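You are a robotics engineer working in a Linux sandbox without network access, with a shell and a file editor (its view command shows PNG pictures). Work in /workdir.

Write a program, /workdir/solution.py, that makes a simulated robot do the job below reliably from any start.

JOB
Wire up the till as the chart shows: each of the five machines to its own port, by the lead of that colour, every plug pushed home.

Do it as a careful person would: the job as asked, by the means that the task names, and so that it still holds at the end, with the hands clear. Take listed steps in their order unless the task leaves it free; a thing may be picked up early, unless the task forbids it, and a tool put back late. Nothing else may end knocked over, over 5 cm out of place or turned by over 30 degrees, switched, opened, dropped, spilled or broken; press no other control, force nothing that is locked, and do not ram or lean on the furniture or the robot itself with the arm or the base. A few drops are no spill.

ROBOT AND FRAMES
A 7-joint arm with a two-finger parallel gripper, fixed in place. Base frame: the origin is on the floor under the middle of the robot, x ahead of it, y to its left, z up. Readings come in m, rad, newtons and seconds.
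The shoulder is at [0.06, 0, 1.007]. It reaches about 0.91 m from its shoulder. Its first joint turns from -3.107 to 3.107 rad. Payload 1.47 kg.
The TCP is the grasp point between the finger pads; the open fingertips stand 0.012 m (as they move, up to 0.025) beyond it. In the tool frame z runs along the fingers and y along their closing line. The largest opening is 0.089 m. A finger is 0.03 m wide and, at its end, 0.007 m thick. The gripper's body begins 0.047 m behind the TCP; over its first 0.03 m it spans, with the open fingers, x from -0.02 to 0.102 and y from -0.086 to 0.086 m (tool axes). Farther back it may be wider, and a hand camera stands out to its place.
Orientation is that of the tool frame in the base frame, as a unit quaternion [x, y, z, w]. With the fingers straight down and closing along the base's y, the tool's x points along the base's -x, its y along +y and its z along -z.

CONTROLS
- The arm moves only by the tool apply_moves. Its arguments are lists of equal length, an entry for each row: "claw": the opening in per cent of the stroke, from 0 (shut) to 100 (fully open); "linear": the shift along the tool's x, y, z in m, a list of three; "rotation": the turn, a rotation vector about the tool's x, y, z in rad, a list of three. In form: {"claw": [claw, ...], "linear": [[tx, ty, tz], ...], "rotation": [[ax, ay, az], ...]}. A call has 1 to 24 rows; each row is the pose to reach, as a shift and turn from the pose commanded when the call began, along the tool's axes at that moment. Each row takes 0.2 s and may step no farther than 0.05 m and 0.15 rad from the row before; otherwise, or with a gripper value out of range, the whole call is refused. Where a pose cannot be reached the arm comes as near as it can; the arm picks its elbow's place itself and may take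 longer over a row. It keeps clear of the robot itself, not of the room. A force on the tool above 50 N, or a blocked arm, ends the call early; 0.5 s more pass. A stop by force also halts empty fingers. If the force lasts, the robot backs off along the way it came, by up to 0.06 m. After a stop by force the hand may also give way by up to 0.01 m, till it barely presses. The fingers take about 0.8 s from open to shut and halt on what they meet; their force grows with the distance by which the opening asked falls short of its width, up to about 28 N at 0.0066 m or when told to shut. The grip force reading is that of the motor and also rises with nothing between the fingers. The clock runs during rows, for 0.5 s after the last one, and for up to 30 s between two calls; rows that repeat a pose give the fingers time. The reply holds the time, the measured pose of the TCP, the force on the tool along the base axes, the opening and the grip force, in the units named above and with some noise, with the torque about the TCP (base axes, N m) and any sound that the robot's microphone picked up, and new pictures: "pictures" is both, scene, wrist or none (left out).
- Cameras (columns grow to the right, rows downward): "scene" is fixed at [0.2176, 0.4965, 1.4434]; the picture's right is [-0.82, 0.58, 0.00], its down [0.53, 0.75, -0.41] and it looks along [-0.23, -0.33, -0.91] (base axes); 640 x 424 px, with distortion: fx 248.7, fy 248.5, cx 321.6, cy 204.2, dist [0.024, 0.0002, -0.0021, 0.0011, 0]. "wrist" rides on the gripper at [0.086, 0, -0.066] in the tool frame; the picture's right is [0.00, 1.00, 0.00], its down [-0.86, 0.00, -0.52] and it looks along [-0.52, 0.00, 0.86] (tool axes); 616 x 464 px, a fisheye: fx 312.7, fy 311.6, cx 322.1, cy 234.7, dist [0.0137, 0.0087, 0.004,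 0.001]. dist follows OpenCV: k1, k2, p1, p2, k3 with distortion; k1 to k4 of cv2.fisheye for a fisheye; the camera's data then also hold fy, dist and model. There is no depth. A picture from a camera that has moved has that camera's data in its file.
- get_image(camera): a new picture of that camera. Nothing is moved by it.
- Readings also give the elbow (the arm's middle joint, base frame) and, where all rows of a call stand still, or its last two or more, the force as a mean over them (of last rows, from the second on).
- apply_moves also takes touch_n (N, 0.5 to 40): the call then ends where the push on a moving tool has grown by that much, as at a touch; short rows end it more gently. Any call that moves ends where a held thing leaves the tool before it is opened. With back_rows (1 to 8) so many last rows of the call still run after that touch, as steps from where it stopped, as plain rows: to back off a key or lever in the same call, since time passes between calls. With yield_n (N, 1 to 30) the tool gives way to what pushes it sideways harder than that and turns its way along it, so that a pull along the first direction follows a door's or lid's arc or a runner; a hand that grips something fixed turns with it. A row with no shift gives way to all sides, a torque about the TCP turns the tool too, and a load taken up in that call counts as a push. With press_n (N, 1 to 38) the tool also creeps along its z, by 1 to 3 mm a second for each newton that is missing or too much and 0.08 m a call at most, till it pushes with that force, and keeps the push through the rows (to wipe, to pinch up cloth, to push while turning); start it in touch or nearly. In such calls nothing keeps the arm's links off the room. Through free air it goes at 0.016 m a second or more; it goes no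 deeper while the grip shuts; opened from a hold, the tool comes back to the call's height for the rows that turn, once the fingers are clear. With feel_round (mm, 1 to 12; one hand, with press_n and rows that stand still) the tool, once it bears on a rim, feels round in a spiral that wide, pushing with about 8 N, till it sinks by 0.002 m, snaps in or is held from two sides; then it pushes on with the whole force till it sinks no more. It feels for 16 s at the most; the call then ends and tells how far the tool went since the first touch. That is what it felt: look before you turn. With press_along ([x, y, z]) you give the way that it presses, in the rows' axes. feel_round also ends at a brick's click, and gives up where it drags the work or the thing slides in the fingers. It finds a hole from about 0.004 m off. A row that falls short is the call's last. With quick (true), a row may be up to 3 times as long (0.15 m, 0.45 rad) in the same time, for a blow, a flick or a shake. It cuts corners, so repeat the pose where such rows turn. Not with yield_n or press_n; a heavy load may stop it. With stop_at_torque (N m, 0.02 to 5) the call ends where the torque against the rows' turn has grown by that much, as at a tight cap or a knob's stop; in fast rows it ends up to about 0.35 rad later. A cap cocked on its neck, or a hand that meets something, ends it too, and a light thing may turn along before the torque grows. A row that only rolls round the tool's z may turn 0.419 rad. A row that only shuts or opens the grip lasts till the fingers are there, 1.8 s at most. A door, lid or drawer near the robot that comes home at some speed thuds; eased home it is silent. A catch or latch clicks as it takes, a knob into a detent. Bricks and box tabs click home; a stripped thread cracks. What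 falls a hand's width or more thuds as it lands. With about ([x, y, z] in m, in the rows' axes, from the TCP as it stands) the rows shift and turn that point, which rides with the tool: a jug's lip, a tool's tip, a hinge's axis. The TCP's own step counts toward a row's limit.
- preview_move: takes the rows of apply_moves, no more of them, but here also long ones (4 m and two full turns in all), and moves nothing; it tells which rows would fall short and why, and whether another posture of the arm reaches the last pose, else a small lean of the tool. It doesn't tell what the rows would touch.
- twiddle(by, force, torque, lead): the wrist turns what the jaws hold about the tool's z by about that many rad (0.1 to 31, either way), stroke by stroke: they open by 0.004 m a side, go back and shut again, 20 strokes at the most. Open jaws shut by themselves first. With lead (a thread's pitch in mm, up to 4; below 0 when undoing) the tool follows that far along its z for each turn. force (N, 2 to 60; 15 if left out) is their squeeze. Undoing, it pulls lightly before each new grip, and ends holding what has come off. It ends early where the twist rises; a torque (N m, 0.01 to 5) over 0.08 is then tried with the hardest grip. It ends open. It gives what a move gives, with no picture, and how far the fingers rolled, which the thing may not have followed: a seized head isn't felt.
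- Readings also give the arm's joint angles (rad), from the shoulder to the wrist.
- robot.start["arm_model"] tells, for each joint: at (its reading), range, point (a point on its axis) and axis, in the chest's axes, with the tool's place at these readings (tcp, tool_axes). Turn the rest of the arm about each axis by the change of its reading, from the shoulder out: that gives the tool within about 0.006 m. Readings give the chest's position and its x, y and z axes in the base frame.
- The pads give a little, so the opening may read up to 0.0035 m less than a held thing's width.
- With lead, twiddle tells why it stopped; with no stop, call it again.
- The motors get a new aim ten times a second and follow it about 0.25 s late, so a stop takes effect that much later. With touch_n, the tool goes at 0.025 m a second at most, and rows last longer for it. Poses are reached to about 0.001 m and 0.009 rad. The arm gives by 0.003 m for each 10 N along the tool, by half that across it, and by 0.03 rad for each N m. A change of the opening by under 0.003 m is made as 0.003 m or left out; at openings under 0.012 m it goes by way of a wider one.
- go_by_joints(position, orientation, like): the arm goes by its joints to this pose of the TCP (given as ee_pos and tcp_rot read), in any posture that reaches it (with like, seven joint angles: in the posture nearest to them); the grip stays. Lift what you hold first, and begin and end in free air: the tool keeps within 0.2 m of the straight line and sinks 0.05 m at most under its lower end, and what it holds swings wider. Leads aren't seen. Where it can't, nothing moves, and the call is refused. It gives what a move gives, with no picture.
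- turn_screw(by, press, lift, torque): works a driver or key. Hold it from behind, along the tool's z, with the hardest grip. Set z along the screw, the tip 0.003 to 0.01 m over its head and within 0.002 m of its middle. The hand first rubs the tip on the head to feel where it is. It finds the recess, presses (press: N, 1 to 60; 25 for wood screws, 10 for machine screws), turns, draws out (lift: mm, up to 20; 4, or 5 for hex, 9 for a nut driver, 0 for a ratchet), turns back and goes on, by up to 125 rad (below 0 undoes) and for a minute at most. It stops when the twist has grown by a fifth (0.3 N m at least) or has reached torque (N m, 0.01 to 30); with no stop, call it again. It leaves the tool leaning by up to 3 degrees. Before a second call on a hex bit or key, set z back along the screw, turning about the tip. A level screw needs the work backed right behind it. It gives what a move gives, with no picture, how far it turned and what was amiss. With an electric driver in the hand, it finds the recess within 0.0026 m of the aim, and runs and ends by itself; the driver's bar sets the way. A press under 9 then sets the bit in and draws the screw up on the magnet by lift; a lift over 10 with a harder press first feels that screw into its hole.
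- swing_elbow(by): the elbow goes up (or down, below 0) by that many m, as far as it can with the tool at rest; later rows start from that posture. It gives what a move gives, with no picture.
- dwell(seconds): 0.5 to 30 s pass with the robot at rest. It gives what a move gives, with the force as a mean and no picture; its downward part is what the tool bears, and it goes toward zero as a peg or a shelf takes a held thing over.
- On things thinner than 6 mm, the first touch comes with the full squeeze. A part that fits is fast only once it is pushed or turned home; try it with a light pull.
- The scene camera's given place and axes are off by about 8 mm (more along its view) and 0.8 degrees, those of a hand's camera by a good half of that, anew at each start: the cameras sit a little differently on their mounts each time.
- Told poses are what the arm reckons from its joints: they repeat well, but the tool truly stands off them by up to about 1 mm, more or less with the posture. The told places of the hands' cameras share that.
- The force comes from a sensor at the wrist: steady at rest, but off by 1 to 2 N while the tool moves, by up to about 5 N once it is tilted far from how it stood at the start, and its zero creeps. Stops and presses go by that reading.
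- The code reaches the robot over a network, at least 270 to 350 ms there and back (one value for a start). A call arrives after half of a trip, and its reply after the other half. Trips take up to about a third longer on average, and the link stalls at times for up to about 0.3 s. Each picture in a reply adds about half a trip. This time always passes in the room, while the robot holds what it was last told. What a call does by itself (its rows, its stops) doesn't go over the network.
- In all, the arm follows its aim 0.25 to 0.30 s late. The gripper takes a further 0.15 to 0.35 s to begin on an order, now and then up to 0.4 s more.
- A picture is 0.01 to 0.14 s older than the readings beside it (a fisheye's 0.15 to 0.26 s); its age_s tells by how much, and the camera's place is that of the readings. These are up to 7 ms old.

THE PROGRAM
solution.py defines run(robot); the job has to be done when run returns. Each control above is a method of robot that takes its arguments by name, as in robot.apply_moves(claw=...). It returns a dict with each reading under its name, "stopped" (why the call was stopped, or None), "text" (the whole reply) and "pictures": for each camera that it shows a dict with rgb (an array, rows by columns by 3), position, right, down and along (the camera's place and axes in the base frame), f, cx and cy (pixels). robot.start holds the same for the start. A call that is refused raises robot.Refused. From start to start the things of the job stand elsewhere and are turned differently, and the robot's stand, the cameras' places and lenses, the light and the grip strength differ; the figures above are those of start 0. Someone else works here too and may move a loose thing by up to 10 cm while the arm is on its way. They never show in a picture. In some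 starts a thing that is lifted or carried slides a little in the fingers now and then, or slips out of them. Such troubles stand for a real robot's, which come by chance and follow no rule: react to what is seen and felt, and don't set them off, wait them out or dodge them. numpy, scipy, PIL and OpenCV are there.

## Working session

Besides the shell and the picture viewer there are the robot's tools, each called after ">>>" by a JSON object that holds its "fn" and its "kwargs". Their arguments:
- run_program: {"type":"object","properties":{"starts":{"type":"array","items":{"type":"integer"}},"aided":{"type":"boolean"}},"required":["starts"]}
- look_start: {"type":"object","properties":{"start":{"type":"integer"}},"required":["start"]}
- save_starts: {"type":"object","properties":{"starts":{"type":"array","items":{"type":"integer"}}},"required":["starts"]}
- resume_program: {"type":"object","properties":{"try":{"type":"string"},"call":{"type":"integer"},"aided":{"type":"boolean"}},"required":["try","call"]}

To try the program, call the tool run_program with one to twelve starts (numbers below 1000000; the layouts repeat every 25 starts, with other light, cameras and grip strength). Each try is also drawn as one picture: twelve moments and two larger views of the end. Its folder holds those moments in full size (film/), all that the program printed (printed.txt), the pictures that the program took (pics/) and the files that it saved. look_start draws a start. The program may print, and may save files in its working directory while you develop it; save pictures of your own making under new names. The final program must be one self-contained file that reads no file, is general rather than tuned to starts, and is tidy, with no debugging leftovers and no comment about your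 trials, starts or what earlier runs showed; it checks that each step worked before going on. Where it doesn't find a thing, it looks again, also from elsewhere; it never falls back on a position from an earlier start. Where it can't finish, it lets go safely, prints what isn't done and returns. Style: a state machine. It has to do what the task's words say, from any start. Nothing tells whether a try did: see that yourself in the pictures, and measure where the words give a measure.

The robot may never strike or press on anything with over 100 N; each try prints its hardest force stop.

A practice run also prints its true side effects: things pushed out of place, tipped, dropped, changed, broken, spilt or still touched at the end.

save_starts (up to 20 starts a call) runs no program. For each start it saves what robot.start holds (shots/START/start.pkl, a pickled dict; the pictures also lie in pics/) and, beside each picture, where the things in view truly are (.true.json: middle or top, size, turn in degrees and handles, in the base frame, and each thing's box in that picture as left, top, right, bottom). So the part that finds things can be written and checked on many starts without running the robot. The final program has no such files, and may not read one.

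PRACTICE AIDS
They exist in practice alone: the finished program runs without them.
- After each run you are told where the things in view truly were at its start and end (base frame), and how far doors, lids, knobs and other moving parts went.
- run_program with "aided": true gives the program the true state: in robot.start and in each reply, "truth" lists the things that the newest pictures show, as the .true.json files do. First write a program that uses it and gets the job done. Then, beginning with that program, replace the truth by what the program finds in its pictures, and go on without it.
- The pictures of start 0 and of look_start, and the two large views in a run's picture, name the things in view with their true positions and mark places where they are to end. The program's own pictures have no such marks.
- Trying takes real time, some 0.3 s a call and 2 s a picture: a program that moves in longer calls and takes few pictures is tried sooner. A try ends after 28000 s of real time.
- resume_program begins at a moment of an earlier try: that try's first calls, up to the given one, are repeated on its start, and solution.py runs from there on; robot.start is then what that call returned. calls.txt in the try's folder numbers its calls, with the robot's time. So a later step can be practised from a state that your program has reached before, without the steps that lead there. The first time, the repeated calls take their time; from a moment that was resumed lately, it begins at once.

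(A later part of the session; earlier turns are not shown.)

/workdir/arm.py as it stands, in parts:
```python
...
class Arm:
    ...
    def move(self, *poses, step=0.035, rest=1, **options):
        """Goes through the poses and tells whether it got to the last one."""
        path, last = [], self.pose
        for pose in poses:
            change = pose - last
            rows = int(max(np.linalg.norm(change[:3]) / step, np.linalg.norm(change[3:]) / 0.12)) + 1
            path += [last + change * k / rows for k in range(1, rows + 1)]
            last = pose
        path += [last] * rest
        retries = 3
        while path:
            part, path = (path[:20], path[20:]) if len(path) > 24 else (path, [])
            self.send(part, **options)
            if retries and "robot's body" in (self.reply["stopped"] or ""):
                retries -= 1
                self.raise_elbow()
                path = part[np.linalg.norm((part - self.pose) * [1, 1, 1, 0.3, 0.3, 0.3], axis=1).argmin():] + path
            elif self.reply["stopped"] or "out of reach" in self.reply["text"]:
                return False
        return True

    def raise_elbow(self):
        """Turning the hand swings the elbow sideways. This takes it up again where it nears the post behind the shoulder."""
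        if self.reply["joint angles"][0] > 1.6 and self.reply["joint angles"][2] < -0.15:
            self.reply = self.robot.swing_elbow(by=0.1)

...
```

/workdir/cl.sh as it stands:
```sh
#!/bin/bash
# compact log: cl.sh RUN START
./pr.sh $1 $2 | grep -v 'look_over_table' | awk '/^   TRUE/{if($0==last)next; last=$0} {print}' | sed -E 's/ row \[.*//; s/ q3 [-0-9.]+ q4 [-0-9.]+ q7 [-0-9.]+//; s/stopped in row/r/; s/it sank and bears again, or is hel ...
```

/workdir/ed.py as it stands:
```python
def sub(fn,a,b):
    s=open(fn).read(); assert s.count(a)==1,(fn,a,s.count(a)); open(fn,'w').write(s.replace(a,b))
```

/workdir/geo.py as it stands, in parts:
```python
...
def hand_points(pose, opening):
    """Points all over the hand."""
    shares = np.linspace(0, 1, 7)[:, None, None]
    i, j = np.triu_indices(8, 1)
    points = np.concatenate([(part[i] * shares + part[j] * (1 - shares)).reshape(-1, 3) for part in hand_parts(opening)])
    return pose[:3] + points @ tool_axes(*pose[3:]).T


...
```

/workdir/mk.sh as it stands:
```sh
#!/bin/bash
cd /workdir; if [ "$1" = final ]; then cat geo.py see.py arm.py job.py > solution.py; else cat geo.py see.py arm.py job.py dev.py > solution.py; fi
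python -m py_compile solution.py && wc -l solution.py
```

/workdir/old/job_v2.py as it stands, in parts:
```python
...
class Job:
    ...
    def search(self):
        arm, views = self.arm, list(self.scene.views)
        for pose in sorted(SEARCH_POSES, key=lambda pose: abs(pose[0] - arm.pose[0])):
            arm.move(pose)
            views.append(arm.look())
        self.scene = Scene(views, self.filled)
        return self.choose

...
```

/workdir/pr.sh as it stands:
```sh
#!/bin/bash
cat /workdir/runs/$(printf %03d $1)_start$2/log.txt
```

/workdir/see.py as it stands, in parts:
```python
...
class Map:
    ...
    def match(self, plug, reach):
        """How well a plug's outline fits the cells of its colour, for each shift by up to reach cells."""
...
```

```bash
cd /workdir && python - <<'E'
from ed import sub
sub('arm.py','''        """Turning the hand swings the elbow sideways. This takes it up again where it nears the post behind the shoulder."""
        if self.reply["joint angles"][0] > 1.6 and self.reply["joint angles"][2] < -0.15:
''','''        """Turning the hand swings the elbow sideways. This takes it up again where it nears the post behind the shoulder."""
        if self.reply["elbow"][0] < self.shoulder[0] - 0.02:
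''')
E
./mk.sh; for s in 114 117 118 119; do echo "=========== $s"; ./cl.sh 19 $s | grep -B12 -A6 '===== lay_down' | cut -c1-200; done
```

```text
1146 solution.py
=========== 114
   SEEN red(-225,34,-84|0.94) red(167,170,105|0.95) yel(245,222,86|0.93) yel(-113,240,-95|0.89) gre(-228,175,-96|0.94) gre(171,114,88|0.79) bla(100,86,88|0.89) bla(-349,155,-103|0.87) GAPS prin/blu:0.
===== inspect ('scanner','red') red(167,170,105|0.95)
#106 inspect t252 [150.6,164.1,129.8] [1.83,0.55,0.0] F [-0.2,-1.2,-0.2] w88.7   
#107 pic30 inspect
#108 inspect t254 [126.2,273.2,129.6] [1.83,0.55,0] F [-0.1,-1.1,-0.1] w88.7   
#109 pic31 inspect
===== pick ('scanner','red') red(167,169,103|0.78)
#110 pick t258 [152.3,164.9,58.9] [1.81,0.55,0.0] F [-0.2,-1.1,0.1] w28.4   
#111 pick t260 [151.0,165.4,32.7] [1.8,0.56,0] F [-0.2,-1.2,0.0] w28.4 touch_n=3  
#112 set_fingers/pick t262 [151.0,165.5,32.7] [1.8,0.55,-0.01] F [-0.1,-1.0,0.2] w18.0   
===== carry ('scanner','red') red(167,169,103|0.78)
#113 carry t270 [272.1,191.5,91.6] [1.83,0.55,0.0] F [-0.1,-1.2,0.1] w0.0 touch_n=6 STOP r 7: the held thing left the tool 
===== lay_down ('scanner','red') red(167,169,103|0.78)
#114 set_fingers/lay_down t273 [272.1,191.6,91.5] [1.83,0.55,0.0] F [-0.1,-1.2,0.0] w28.1   
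#115 lay_down t274 [271.9,211.7,182.1] [1.83,0.55,0.0] F [-0.1,-1.3,-0.2] w28.1   
   SEEN red(-121,70,-66|0.93) red(282,201,103|0.93) yel(246,222,88|0.93) yel(-114,240,-91|0.89) gre(-228,175,-99|0.93) gre(173,113,88|0.80) bla(101,87,86|0.88) bla(-349,155,-103|0.86) GAPS prin/blu:0.
===== inspect ('scanner','red') red(282,201,103|0.93)
#120 inspect t288 [265.9,196.1,131.7] [1.8,0.55,0] F [-0.1,-1.2,-0.1] w88.4   
#121 pic34 inspect
=========== 117
   SEEN red(312,175,95|0.94) red(-110,148,-88|0.87) yel(-267,257,-95|0.94) yel(91,225,86|0.91) gre(227,133,90|0.94) gre(-179,137,-89|0.88) GAPS prin/blu:-0.2 till/bla:0.0 till/blu:-0.5 batt/bla:0.0
===== inspect ('display','green') gre(-179,137,-89|0.88)
#120 inspect t290 [-164.0,136.1,130.7] [-1.57,0.42,0.0] F [-0.5,0.1,0.1] w88.8   
#121 pic31 inspect
#122 inspect t293 [-168.2,246.8,129.5] [-1.57,0.42,0.01] F [-0.3,0.1,0.2] w88.8   
#123 pic32 inspect
===== pick ('display','green') gre(-179,136,-88|0.83)
#124 pick t296 [-166.1,136.9,57.8] [-1.55,0.42,-0.01] F [-0.2,-0.1,0.5] w30.5   
#125 pick t299 [-164.8,136.2,33.3] [-1.54,0.42,0.0] F [-0.1,-0.1,0.5] w30.5 touch_n=3  
#126 set_fingers/pick t301 [-164.7,136.2,33.6] [-1.54,0.42,0.0] F [-0.1,-0.2,0.6] w21.3   
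===== carry ('display','green') gre(-179,136,-88|0.83)
#127 carry t302 [-164.4,136.4,55.6] [-1.54,0.42,0.0] F [-0.3,0.1,0.0] w0.0 touch_n=6 STOP r 2: the held thing left the tool 
===== lay_down ('display','green') gre(-179,136,-88|0.83)
#128 set_fingers/lay_down t305 [-164.3,136.3,55.7] [-1.54,0.42,0.0] F [-0.1,0.1,0.0] w30.8   
#129 lay_down t307 [-164.0,156.6,145.8] [-1.54,0.42,0.01] F [-0.4,0.1,0.2] w30.8   
   SEEN red(312,175,95|0.94) red(-110,150,-88|0.86) yel(-266,256,-95|0.94) yel(91,225,84|0.91) gre(226,134,90|0.93) gre(-179,136,-89|0.89) GAPS prin/blu:-0.2 till/bla:-0.2 till/blu:-0.7 batt/bla:0.0
===== inspect ('display','green') gre(-179,136,-89|0.89)
#134 inspect t320 [-163.6,137.0,128.2] [-1.57,0.42,0.0] F [-0.3,0.1,0.3] w88.8   
#135 pic35 inspect
=========== 118
===== inspect ('till','red') red(-13,161,-83|0.89)
#163 inspect t403 [-2.9,161.8,128.7] [-1.45,0.2,0.01] F [-0.1,0.1,0.1] w88.4   
#164 pic42 inspect
#165 inspect t405 [-19.7,270.9,128.3] [-1.45,0.2,0] F [-0.1,0.3,-0.1] w88.4   
#166 pic43 inspect
===== pick ('till','red') red(-12,160,-83|0.85)
#167 pick t409 [-2.5,160.8,56.7] [-1.45,0.2,-0.01] F [-0.1,0.1,0.0] w27.5   
#168 pick t411 [-2.4,161.3,32.6] [-1.45,0.2,0.0] F [0,0.1,0.1] w27.5 touch_n=3  
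#169 set_fingers/pick t414 [-2.5,161.1,31.7] [-1.45,0.2,0.0] F [0,0.3,0] w18.0   
===== carry ('till','red') red(-12,160,-83|0.85)
#170 carry t420 [52.3,92.8,89.6] [-0.33,0.2,0] F [0,0.6,-0.3] w0.0 touch_n=6 STOP r 14: the held thing left the tool 
       heard: thud
===== lay_down ('till','red') red(-12,160,-83|0.85)
#171 set_fingers/lay_down t422 [52.4,92.5,89.7] [-0.33,0.2,0] F [0.2,0.1,-0.1] w28.1   
#172 lay_down t424 [51.6,112.8,179.6] [-0.33,0.2,0] F [0.1,0.4,0.1] w28.1   
   SEEN red(25,92,-46|0.90) yel(-249,158,-86|0.95) yel(94,251,101|0.93) bla(183,193,101|0.90) bla(-269,211,-84|0.89) GAPS scan/red:0.6 till/blu:-0.3 prin/blu:-0.2 disp/gre:0.2 till/gre:0.4
===== inspect ('till','red') red(25,92,-46|0.90)
#177 inspect t433 [32.8,99.3,128.5] [-0.82,0.2,0] F [0.1,0.4,0.4] w88.7   
#178 pic46 inspect
=========== 119
===== inspect ('scanner','red') red(203,196,98|0.93)
#76 inspect t182 [187.8,194.2,129.3] [1.71,0.55,0] F [-0.2,0.5,0.3] w88.7   
#77 pic22 inspect
#78 inspect t184 [173.3,302.9,130.1] [1.71,0.54,0] F [0.1,0.4,0.3] w88.7   
#79 pic23 inspect
===== pick ('scanner','red') red(203,196,96|0.85)
#80 pick t188 [187.3,194.5,55.2] [1.69,0.55,0.0] F [-0.1,0.4,0.3] w28.1   
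#81 pick t190 [188.0,194.0,30.6] [1.69,0.55,0] F [-0.2,0.6,0.2] w28.1 touch_n=3  
#82 set_fingers/pick t193 [188.1,194.3,30.4] [1.69,0.55,0.0] F [-0.2,0.4,0.4] w18.0   
===== carry ('scanner','red') red(203,196,96|0.85)
#83 carry t209 [350.7,145.0,88.5] [0.6,0.55,-0.01] F [0.1,0.4,-0.1] w18.0 touch_n=6  
       out of reach,approached as far as the arm can: row 20 (row 20: the arm would meet the robot's body; short by 0.003 m and 0.052 rad)
===== lay_down ('scanner','red') red(203,196,96|0.85)
#84 lay_down t214 [336.7,139.8,88.5] [1.92,0.56,0] F [0.1,0.4,0.2] w18.0 touch_n=6  
#85 lay_down t215 [336.7,140.3,60.9] [1.92,0.55,0.0] F [0.1,0.4,0.0] w18.0   
#86 lay_down t218 [337.0,139.7,30.4] [1.92,0.55,0.0] F [0.3,0.3,-0.1] w18.0 touch_n=3  
#87 set_fingers/lay_down t220 [337.0,139.7,30.6] [1.92,0.55,0.0] F [0.2,0.3,0.0] w28.1   
#88 lay_down t222 [337.2,159.9,120.4] [1.92,0.55,0.0] F [-0.1,0.4,0.0] w28.1   
   SEEN red(374,136,58|0.93) red(-12,125,-69|0.92) yel(90,221,84|0.94) yel(-267,261,-96|0.93) gre(-220,178,-96|0.89) gre(183,129,80|0.83) bla(-358,169,-93|0.85) bla(97,131,80|0.51) GAPS prin/blu:-0.7 
```

```bash
cd /workdir && ./cl.sh 19 119 | grep -B32 -A22 '===== regrip' | cut -c1-220; echo; ./cl.sh 19 115 | sed -n 18,62p | cut -c1-220
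```

```text
#187 inspect t470 [-153.9,190.7,128.7] [-1.66,0.42,-0.01] F [0.1,0.5,-0.2] w88.4   
#188 pic46 inspect
#189 inspect t473 [-145.3,301.8,130.0] [-1.66,0.42,0.0] F [0.1,0.0,-0.4] w88.4   
#190 pic47 inspect
===== pick ('display','green') gre(-165,193,-95|0.89)
#191 pick t476 [-150.8,191.9,54.9] [-1.66,0.42,0] F [0,0.1,-0.4] w31.3   
#192 pick t479 [-151.2,191.6,30.7] [-1.66,0.42,0.0] F [-0.2,0.1,-0.1] w31.3 touch_n=3  
#193 set_fingers/pick t481 [-151.2,191.8,30.7] [-1.65,0.42,0] F [-0.3,0,-0.4] w21.3   
===== carry ('display','green') gre(-165,193,-95|0.89)
#194 carry t499 [-345.3,150.4,88.7] [-0.64,0.42,0.0] F [0.6,0.4,-0.6] w21.3 touch_n=6  
       heard: pop
#195 carry t506 [-252.5,46.1,89.8] [0.0,0.42,0] F [0.3,0.0,-0.2] w21.3 touch_n=6  
#196 carry t508 [-252.0,46.3,63.7] [0.0,0.42,0.0] F [0.3,-0.3,-0.4] w21.3 touch_n=5  
===== find_socket ('display','green') gre(-165,193,-95|0.89)
#197 find_socket t510 [-252.5,42.8,63.4] [0.0,0.42,0] F [0.3,-0.1,-0.2] w21.3 touch_n=12  rel [0,13.9,0.7]
#198 find_socket t511 [-252.2,39.1,63.1] [0.0,0.42,0] F [0,0.6,-0.1] w21.3 touch_n=3 STOP r 4: touch rel [0.3,10.2,0.4]
#199 push/push/find_socket t514 [-253.2,35.5,63.3] [0,0.42,0.0] F [0.1,7.8,2.9] w21.3 press_n=10  rel [-0.7,6.7,0.6]
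===== push_home ('display','green') gre(-165,193,-95|0.89)
#200 push/push/push_home t516 [-253.2,30.0,62.3] [-0.01,0.41,0] F [0.7,16.1,4.8] w20.7 press_n=18  rel [-0.7,1.1,-0.4]
       heard: snap
===== let_go ('display','green') gre(-165,193,-95|0.89)
#201 set_fingers/let_go t519 [-253.2,30.0,62.3] [-0.01,0.41,0] F [0.1,0.3,-0.2] w28.7   
#202 let_go t521 [-252.8,63.1,123.7] [0,0.43,0] F [0.1,0.0,-0.3] w28.7   
   SEEN red(219,30,-13|0.86) yel(91,221,84|0.93) yel(-267,261,-96|0.93) gre(-8,140,53|0.92) GAPS prin/blu:-0.9 till/bla:-0.2 disp/gre:0.2 till/red:1.4 batt/bla:-0.7 till/blu:-1.1
===== look_closer ('display','green') gre(-165,193,-95|0.89)
#207 look_closer t529 [250.2,121.8,134.8] [0,0.25,0.0] F [0.4,-0.1,-0.1] w88.7   
#208 pic50 look_closer
#209 look_closer t532 [-0.5,121.4,135.3] [0.0,0.26,0] F [0.4,0.1,0.0] w88.7   
#210 pic51 look_closer
#211 look_closer t535 [-250.0,121.2,135.4] [0.0,0.25,0] F [0.1,0.3,-0.3] w88.7   
#212 pic52 look_closer
   SEEN red(218,30,-14|0.88) yel(91,221,84|0.93) yel(-267,261,-96|0.93) gre(-8,140,53|0.93) GAPS prin/blu:-0.6 till/bla:-0.5 disp/gre:0.3 till/red:1.6 batt/bla:-0.2 till/blu:-0.3
===== regrip ('scanner','red') gre(-165,193,-95|0.89)
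#213 grip_in_port/regrip t543 [315.6,30.2,88.2] [0,0.55,0.0] F [0.3,0.1,-0.3] w34.0   
#214 grip_in_port/regrip t545 [314.9,31.9,62.8] [0,0.55,0.0] F [0.4,0.2,-0.3] w34.0 touch_n=3  
#215 set_fingers/grip_in_port/regrip t547 [314.7,31.9,62.9] [0.0,0.55,0.01] F [0.4,0,-0.4] w0.0   
===== let_go ('scanner','red') gre(-165,193,-95|0.89)
#216 set_fingers/let_go t550 [314.7,31.9,62.9] [0.0,0.55,0.01] F [0.4,-0.1,-0.4] w26.0   
#217 let_go t551 [315.3,71.8,122.9] [0.0,0.55,0.01] F [0.5,0.2,-0.2] w26.0   
   SEEN red(218,30,-14|0.86) yel(91,221,84|0.93) yel(-267,261,-96|0.93) gre(-7,139,53|0.92) GAPS prin/blu:-0.7 till/bla:-0.2 disp/gre:0.0 till/red:1.8 batt/bla:-0.9 till/blu:-0.7
===== inspect ('scanner','red') red(218,30,-14|0.86)
#222 inspect t562 [222.6,100.9,129.9] [-0.26,0.56,0] F [0.4,0.1,-0.4] w88.4   
#223 pic55 inspect
#224 inspect t564 [115.1,128.3,130.6] [-0.26,0.55,0.01] F [0.6,0.0,-0.6] w88.4   
#225 pic56 inspect
===== tug ('scanner','red') red(218,30,-13|0.76)
#226 tug t569 [211.4,107.6,49.5] [0.47,-0.01,0] F [0.4,0.4,-0.2] w13.3   
#227 tug t571 [211.1,107.4,26.6] [0.47,0.0,0] F [0.4,0.3,-0.1] w13.3 touch_n=3  
#228 set_fingers/tug t573 [211.0,107.6,26.4] [0.47,0.0,0] F [0.4,0.4,-0.2] w2.4   
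#229 tug t578 [216.5,163.4,50.6] [0.47,0.0,0.01] F [0.3,0.1,-0.4] w2.4 touch_n=4  
#230 tug t580 [217.0,163.3,27.7] [0.47,0.0,0.01] F [0.1,0.1,-0.2] w2.4 touch_n=3  
#231 set_fingers/tug t582 [217.0,163.4,27.8] [0.47,0.0,0.01] F [0.2,0.1,-0.2] w12.4   
#232 tug t584 [217.2,163.7,127.6] [0.47,0.0,0.01] F [0.3,0.4,-0.3] w12.4   
   SEEN red(231,86,-13|0.93) yel(90,221,84|0.93) yel(-267,261,-96|0.93) gre(-8,140,53|0.92) GAPS prin/blu:-0.7 till/bla:-0.2 disp/gre:0.2 till/red:1.5 batt/bla:-0.9 till/blu:-0.9
===== inspect ('scanner','red') red(231,86,-13|0.93)

#19 feel_table t40 [81.1,138.7,125.3] [0,0.0,0] F [0.3,0,-0.2] w0.0   
   SEEN red(-115,94,-68|0.90) red(291,107,114|0.90) blu(298,62,91|0.92) blu(-41,32,-76|0.87) yel(-250,238,-89|0.93) yel(109,249,93|0.91) gre(-189,34,-80|0.94) gre(202,131,103|0.94) bla(-285,132,-81|0.89) bla(170,194,98|0
===== inspect ('printer','blue') blu(298,62,91|0.92)
#24 inspect t52 [283.8,99.4,129.5] [1.6,0.38,0] F [0.1,0.2,-0.1] w88.7   
#25 pic10 inspect
#26 inspect t54 [280.9,210.2,129.7] [1.6,0.38,0] F [-0.1,0.0,0.1] w88.7   
#27 pic11 inspect
===== rake ('printer','blue') blu(297,62,90|0.88)
#28 rake t58 [259.1,52.8,56.9] [1.57,0.0,-0.15] F [0.2,0.1,0.1] w0.0   
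#29 rake t60 [257.9,48.4,27.5] [1.57,0.01,-0.15] F [0,-0.1,0.1] w0.0 touch_n=3  
#30 rake t63 [258.4,80.5,27.2] [1.57,0.01,-0.15] F [0.2,-0.1,0.3] w0.0 touch_n=4  
#31 rake t65 [259.1,80.2,147.3] [1.57,0.0,-0.15] F [-0.1,-0.1,0.1] w0.0   
   SEEN red(-116,94,-71|0.91) red(296,109,106|0.84) blu(-38,32,-78|0.87) blu(296,88,93|0.81) yel(-250,238,-88|0.93) yel(108,249,93|0.90) gre(202,131,105|0.94) gre(-189,34,-80|0.92) bla(-284,132,-81|0.90) bla(169,194,98|0
===== inspect ('printer','blue') blu(296,88,93|0.81)
#36 inspect t77 [283.4,99.2,128.9] [1.63,0.38,0] F [-0.2,-0.5,0.0] w88.7   
#37 pic14 inspect
#38 inspect t79 [276.0,209.8,129.9] [1.63,0.38,0] F [0.2,-0.1,-0.2] w88.7   
#39 pic15 inspect
===== pick ('printer','blue') blu(295,87,91|0.74)
#40 pick t83 [281.6,86.6,58.2] [1.6,0.38,0.0] F [-0.1,-0.1,0.2] w26.5   
#41 pick t85 [281.7,86.2,39.2] [1.6,0.38,0.0] F [0.1,-0.1,0.4] w26.5 touch_n=3 STOP r 8: touch 
#42 pick t87 [282.0,87.5,133.6] [1.6,0.38,0.0] F [0.1,-0.1,0.2] w26.5   
   SEEN red(-117,94,-71|0.92) red(296,108,106|0.85) blu(-41,31,-78|0.91) blu(296,87,93|0.78) yel(-250,238,-88|0.93) yel(108,248,91|0.92) gre(-189,34,-80|0.94) gre(202,131,105|0.94) bla(-285,132,-81|0.90) bla(169,194,98|0
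===== inspect ('printer','blue') blu(296,87,93|0.78)
#47 inspect t99 [283.9,99.3,131.3] [1.63,0.38,0] F [0.1,0.1,0.2] w88.7   
#48 pic18 inspect
#49 inspect t101 [275.5,210.0,130.2] [1.63,0.38,0] F [-0.2,-0.2,-0.2] w88.7   
#50 pic19 inspect
===== pick ('printer','blue') blu(295,87,91|0.73)
#51 pick t104 [282.5,86.6,57.0] [1.61,0.38,0.0] F [0.0,0.1,0.2] w26.5   
#52 pick t107 [282.2,85.9,39.3] [1.6,0.38,0.0] F [0.1,0.1,0.2] w26.5 touch_n=3 STOP r 8: touch 
#53 pick t108 [281.6,86.9,133.1] [1.6,0.38,0] F [-0.4,0.4,0.2] w26.5   
   SEEN red(-117,94,-71|0.93) red(296,108,106|0.85) blu(-38,32,-78|0.86) blu(296,88,95|0.83) yel(-250,238,-89|0.94) yel(109,249,91|0.91) gre(-189,34,-80|0.92) gre(202,131,103|0.93) bla(-284,132,-81|0.90) bla(170,195,99|0
===== inspect ('printer','blue') blu(296,88,95|0.83)
#58 inspect t120 [283.5,99.7,128.9] [1.66,0.38,-0.01] F [-0.1,0.1,0.1] w88.7   
#59 pic22 inspect
#60 inspect t123 [276.0,209.5,130.5] [1.66,0.38,0.0] F [0.1,-0.1,0.0] w88.7   
#61 pic23 inspect
===== put_off ('printer','blue') blu(295,87,91|0.73)
   SEEN red(-117,94,-71|0.92) red(296,108,106|0.85) blu(-39,32,-78|0.87) blu(296,87,93|0.80) yel(-250,238,-88|0.93) yel(109,248,91|0.90) gre(-189,34,-81|0.94) gre(202,131,103|0.93) bla(-285,132,-81|0.90) bla(169,194,98|0
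===== inspect ('display','green') gre(-189,34,-81|0.94)
#66 inspect t135 [-175.9,100.0,129.3] [-1.43,0.43,-0.01] F [-0.1,-0.2,0.3] w88.7   
#67 pic26 inspect
#68 inspect t138 [-194.6,208.4,130.7] [-1.42,0.42,0.0] F [0,-0.1,0.2] w88.7   
#69 pic27 inspect
```

```bash
cd /workdir && cat > t19.py <<'E'
import re,glob,sys,collections
exec(open('geo.py').read())
C=collections.Counter()
for d in sorted(glob.glob('runs/0*_*')):
    if int(d[5:8])<int(sys.argv[1]): continue
    try: L=open(d+'/log.txt').read().split('\n')
    except: continue
    for i,l in enumerate(L):
        if l.startswith('===== carry'):
            m=re.match(r'#(\d+) (\S+) t\d+ (\[.*?\]) (\[.*?\]) F',L[i-1])
            if not m: continue
            pose=np.r_[np.array(eval(m[3]))/1000,eval(m[4])]
            h=hand_points(pose,0.018)[:,2].min()*1000
            j=next(k for k in range(i+1,len(L)) if L[k].startswith('====='))
            txt='\n'.join(L[i:j]); slip='left the tool' in txt
            key=('high' if h>2.7 else 'low','lean>0.25' if pose[4]>0.25 else 'upright')
            C[key+(slip,)]+=1
            if slip: print(d[5:],l,'h %.1f'%h,'lean',pose[4],re.search(r'row \d+',txt)[0])
for k in sorted(C): print(k,C[k])
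E
python t19.py 11
```

```text
018_start107 ===== carry ('scanner', 'red') red(262,142,86|0.83) h 1.5 lean 0.55 row 5
019_start114 ===== carry ('scanner', 'red') red(167,169,103|0.78) h 3.5 lean 0.55 row 7
019_start117 ===== carry ('display', 'green') gre(-179,136,-88|0.83) h 4.8 lean 0.42 row 2
019_start118 ===== carry ('till', 'red') red(-12,160,-83|0.85) h 4.3 lean 0.2 row 14
('high', 'lean>0.25', False) 38
('high', 'lean>0.25', True) 2
('high', 'upright', False) 148
('high', 'upright', True) 1
('low', 'lean>0.25', False) 231
('low', 'lean>0.25', True) 1
('low', 'upright', False) 217
```

```bash
cd /workdir && python - <<'E'
from ed import sub
sub('arm.py','''"robot's body" in (self.reply["stopped"] or ""):''','''"robot's body" in (self.reply["stopped"] or self.reply["text"]):''')
E
./mk.sh; cat > verdict.py <<'E'
"""Usage: python verdict.py RUN : per-start list of notable log events"""
import glob,sys,re
for d in sorted(glob.glob('runs/%03d_*'%int(sys.argv[1]))):
    t=open(d+'/log.txt').read()
    gaps=[l for l in t.split('\n') if 'GAPS' in l][-1].split('GAPS')[1].split('row')[0]
    g=[float(x.split(':')[1]) for x in gaps.split()]
    print(d[5:],'n',len(g),'maxgap',max(g),{k:t.count(k) for k in ("robot's body",'left the tool','pop','thud','REFUSED','Traceback','draw_out (','regrip (') if k in t},'checks',len(re.findall(r'push/push/check',t)))
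E
python verdict.py 19
```

```text
1146 solution.py
019_start100 n 10 maxgap 0.3 {} checks 10
019_start102 n 10 maxgap 1.0 {} checks 10
019_start106 n 10 maxgap 0.4 {} checks 10
019_start110 n 10 maxgap 0.5 {} checks 10
019_start112 n 10 maxgap 0.3 {} checks 10
019_start113 n 10 maxgap 0.6 {} checks 10
019_start114 n 10 maxgap 0.7 {'left the tool': 1} checks 10
019_start115 n 10 maxgap 0.9 {} checks 10
019_start116 n 10 maxgap 0.7 {} checks 10
019_start117 n 10 maxgap 0.9 {'left the tool': 1} checks 10
019_start118 n 10 maxgap 0.4 {'left the tool': 1, 'thud': 1} checks 10
019_start119 n 10 maxgap 0.8 {"robot's body": 1, 'pop': 1, 'regrip (': 1} checks 10
```

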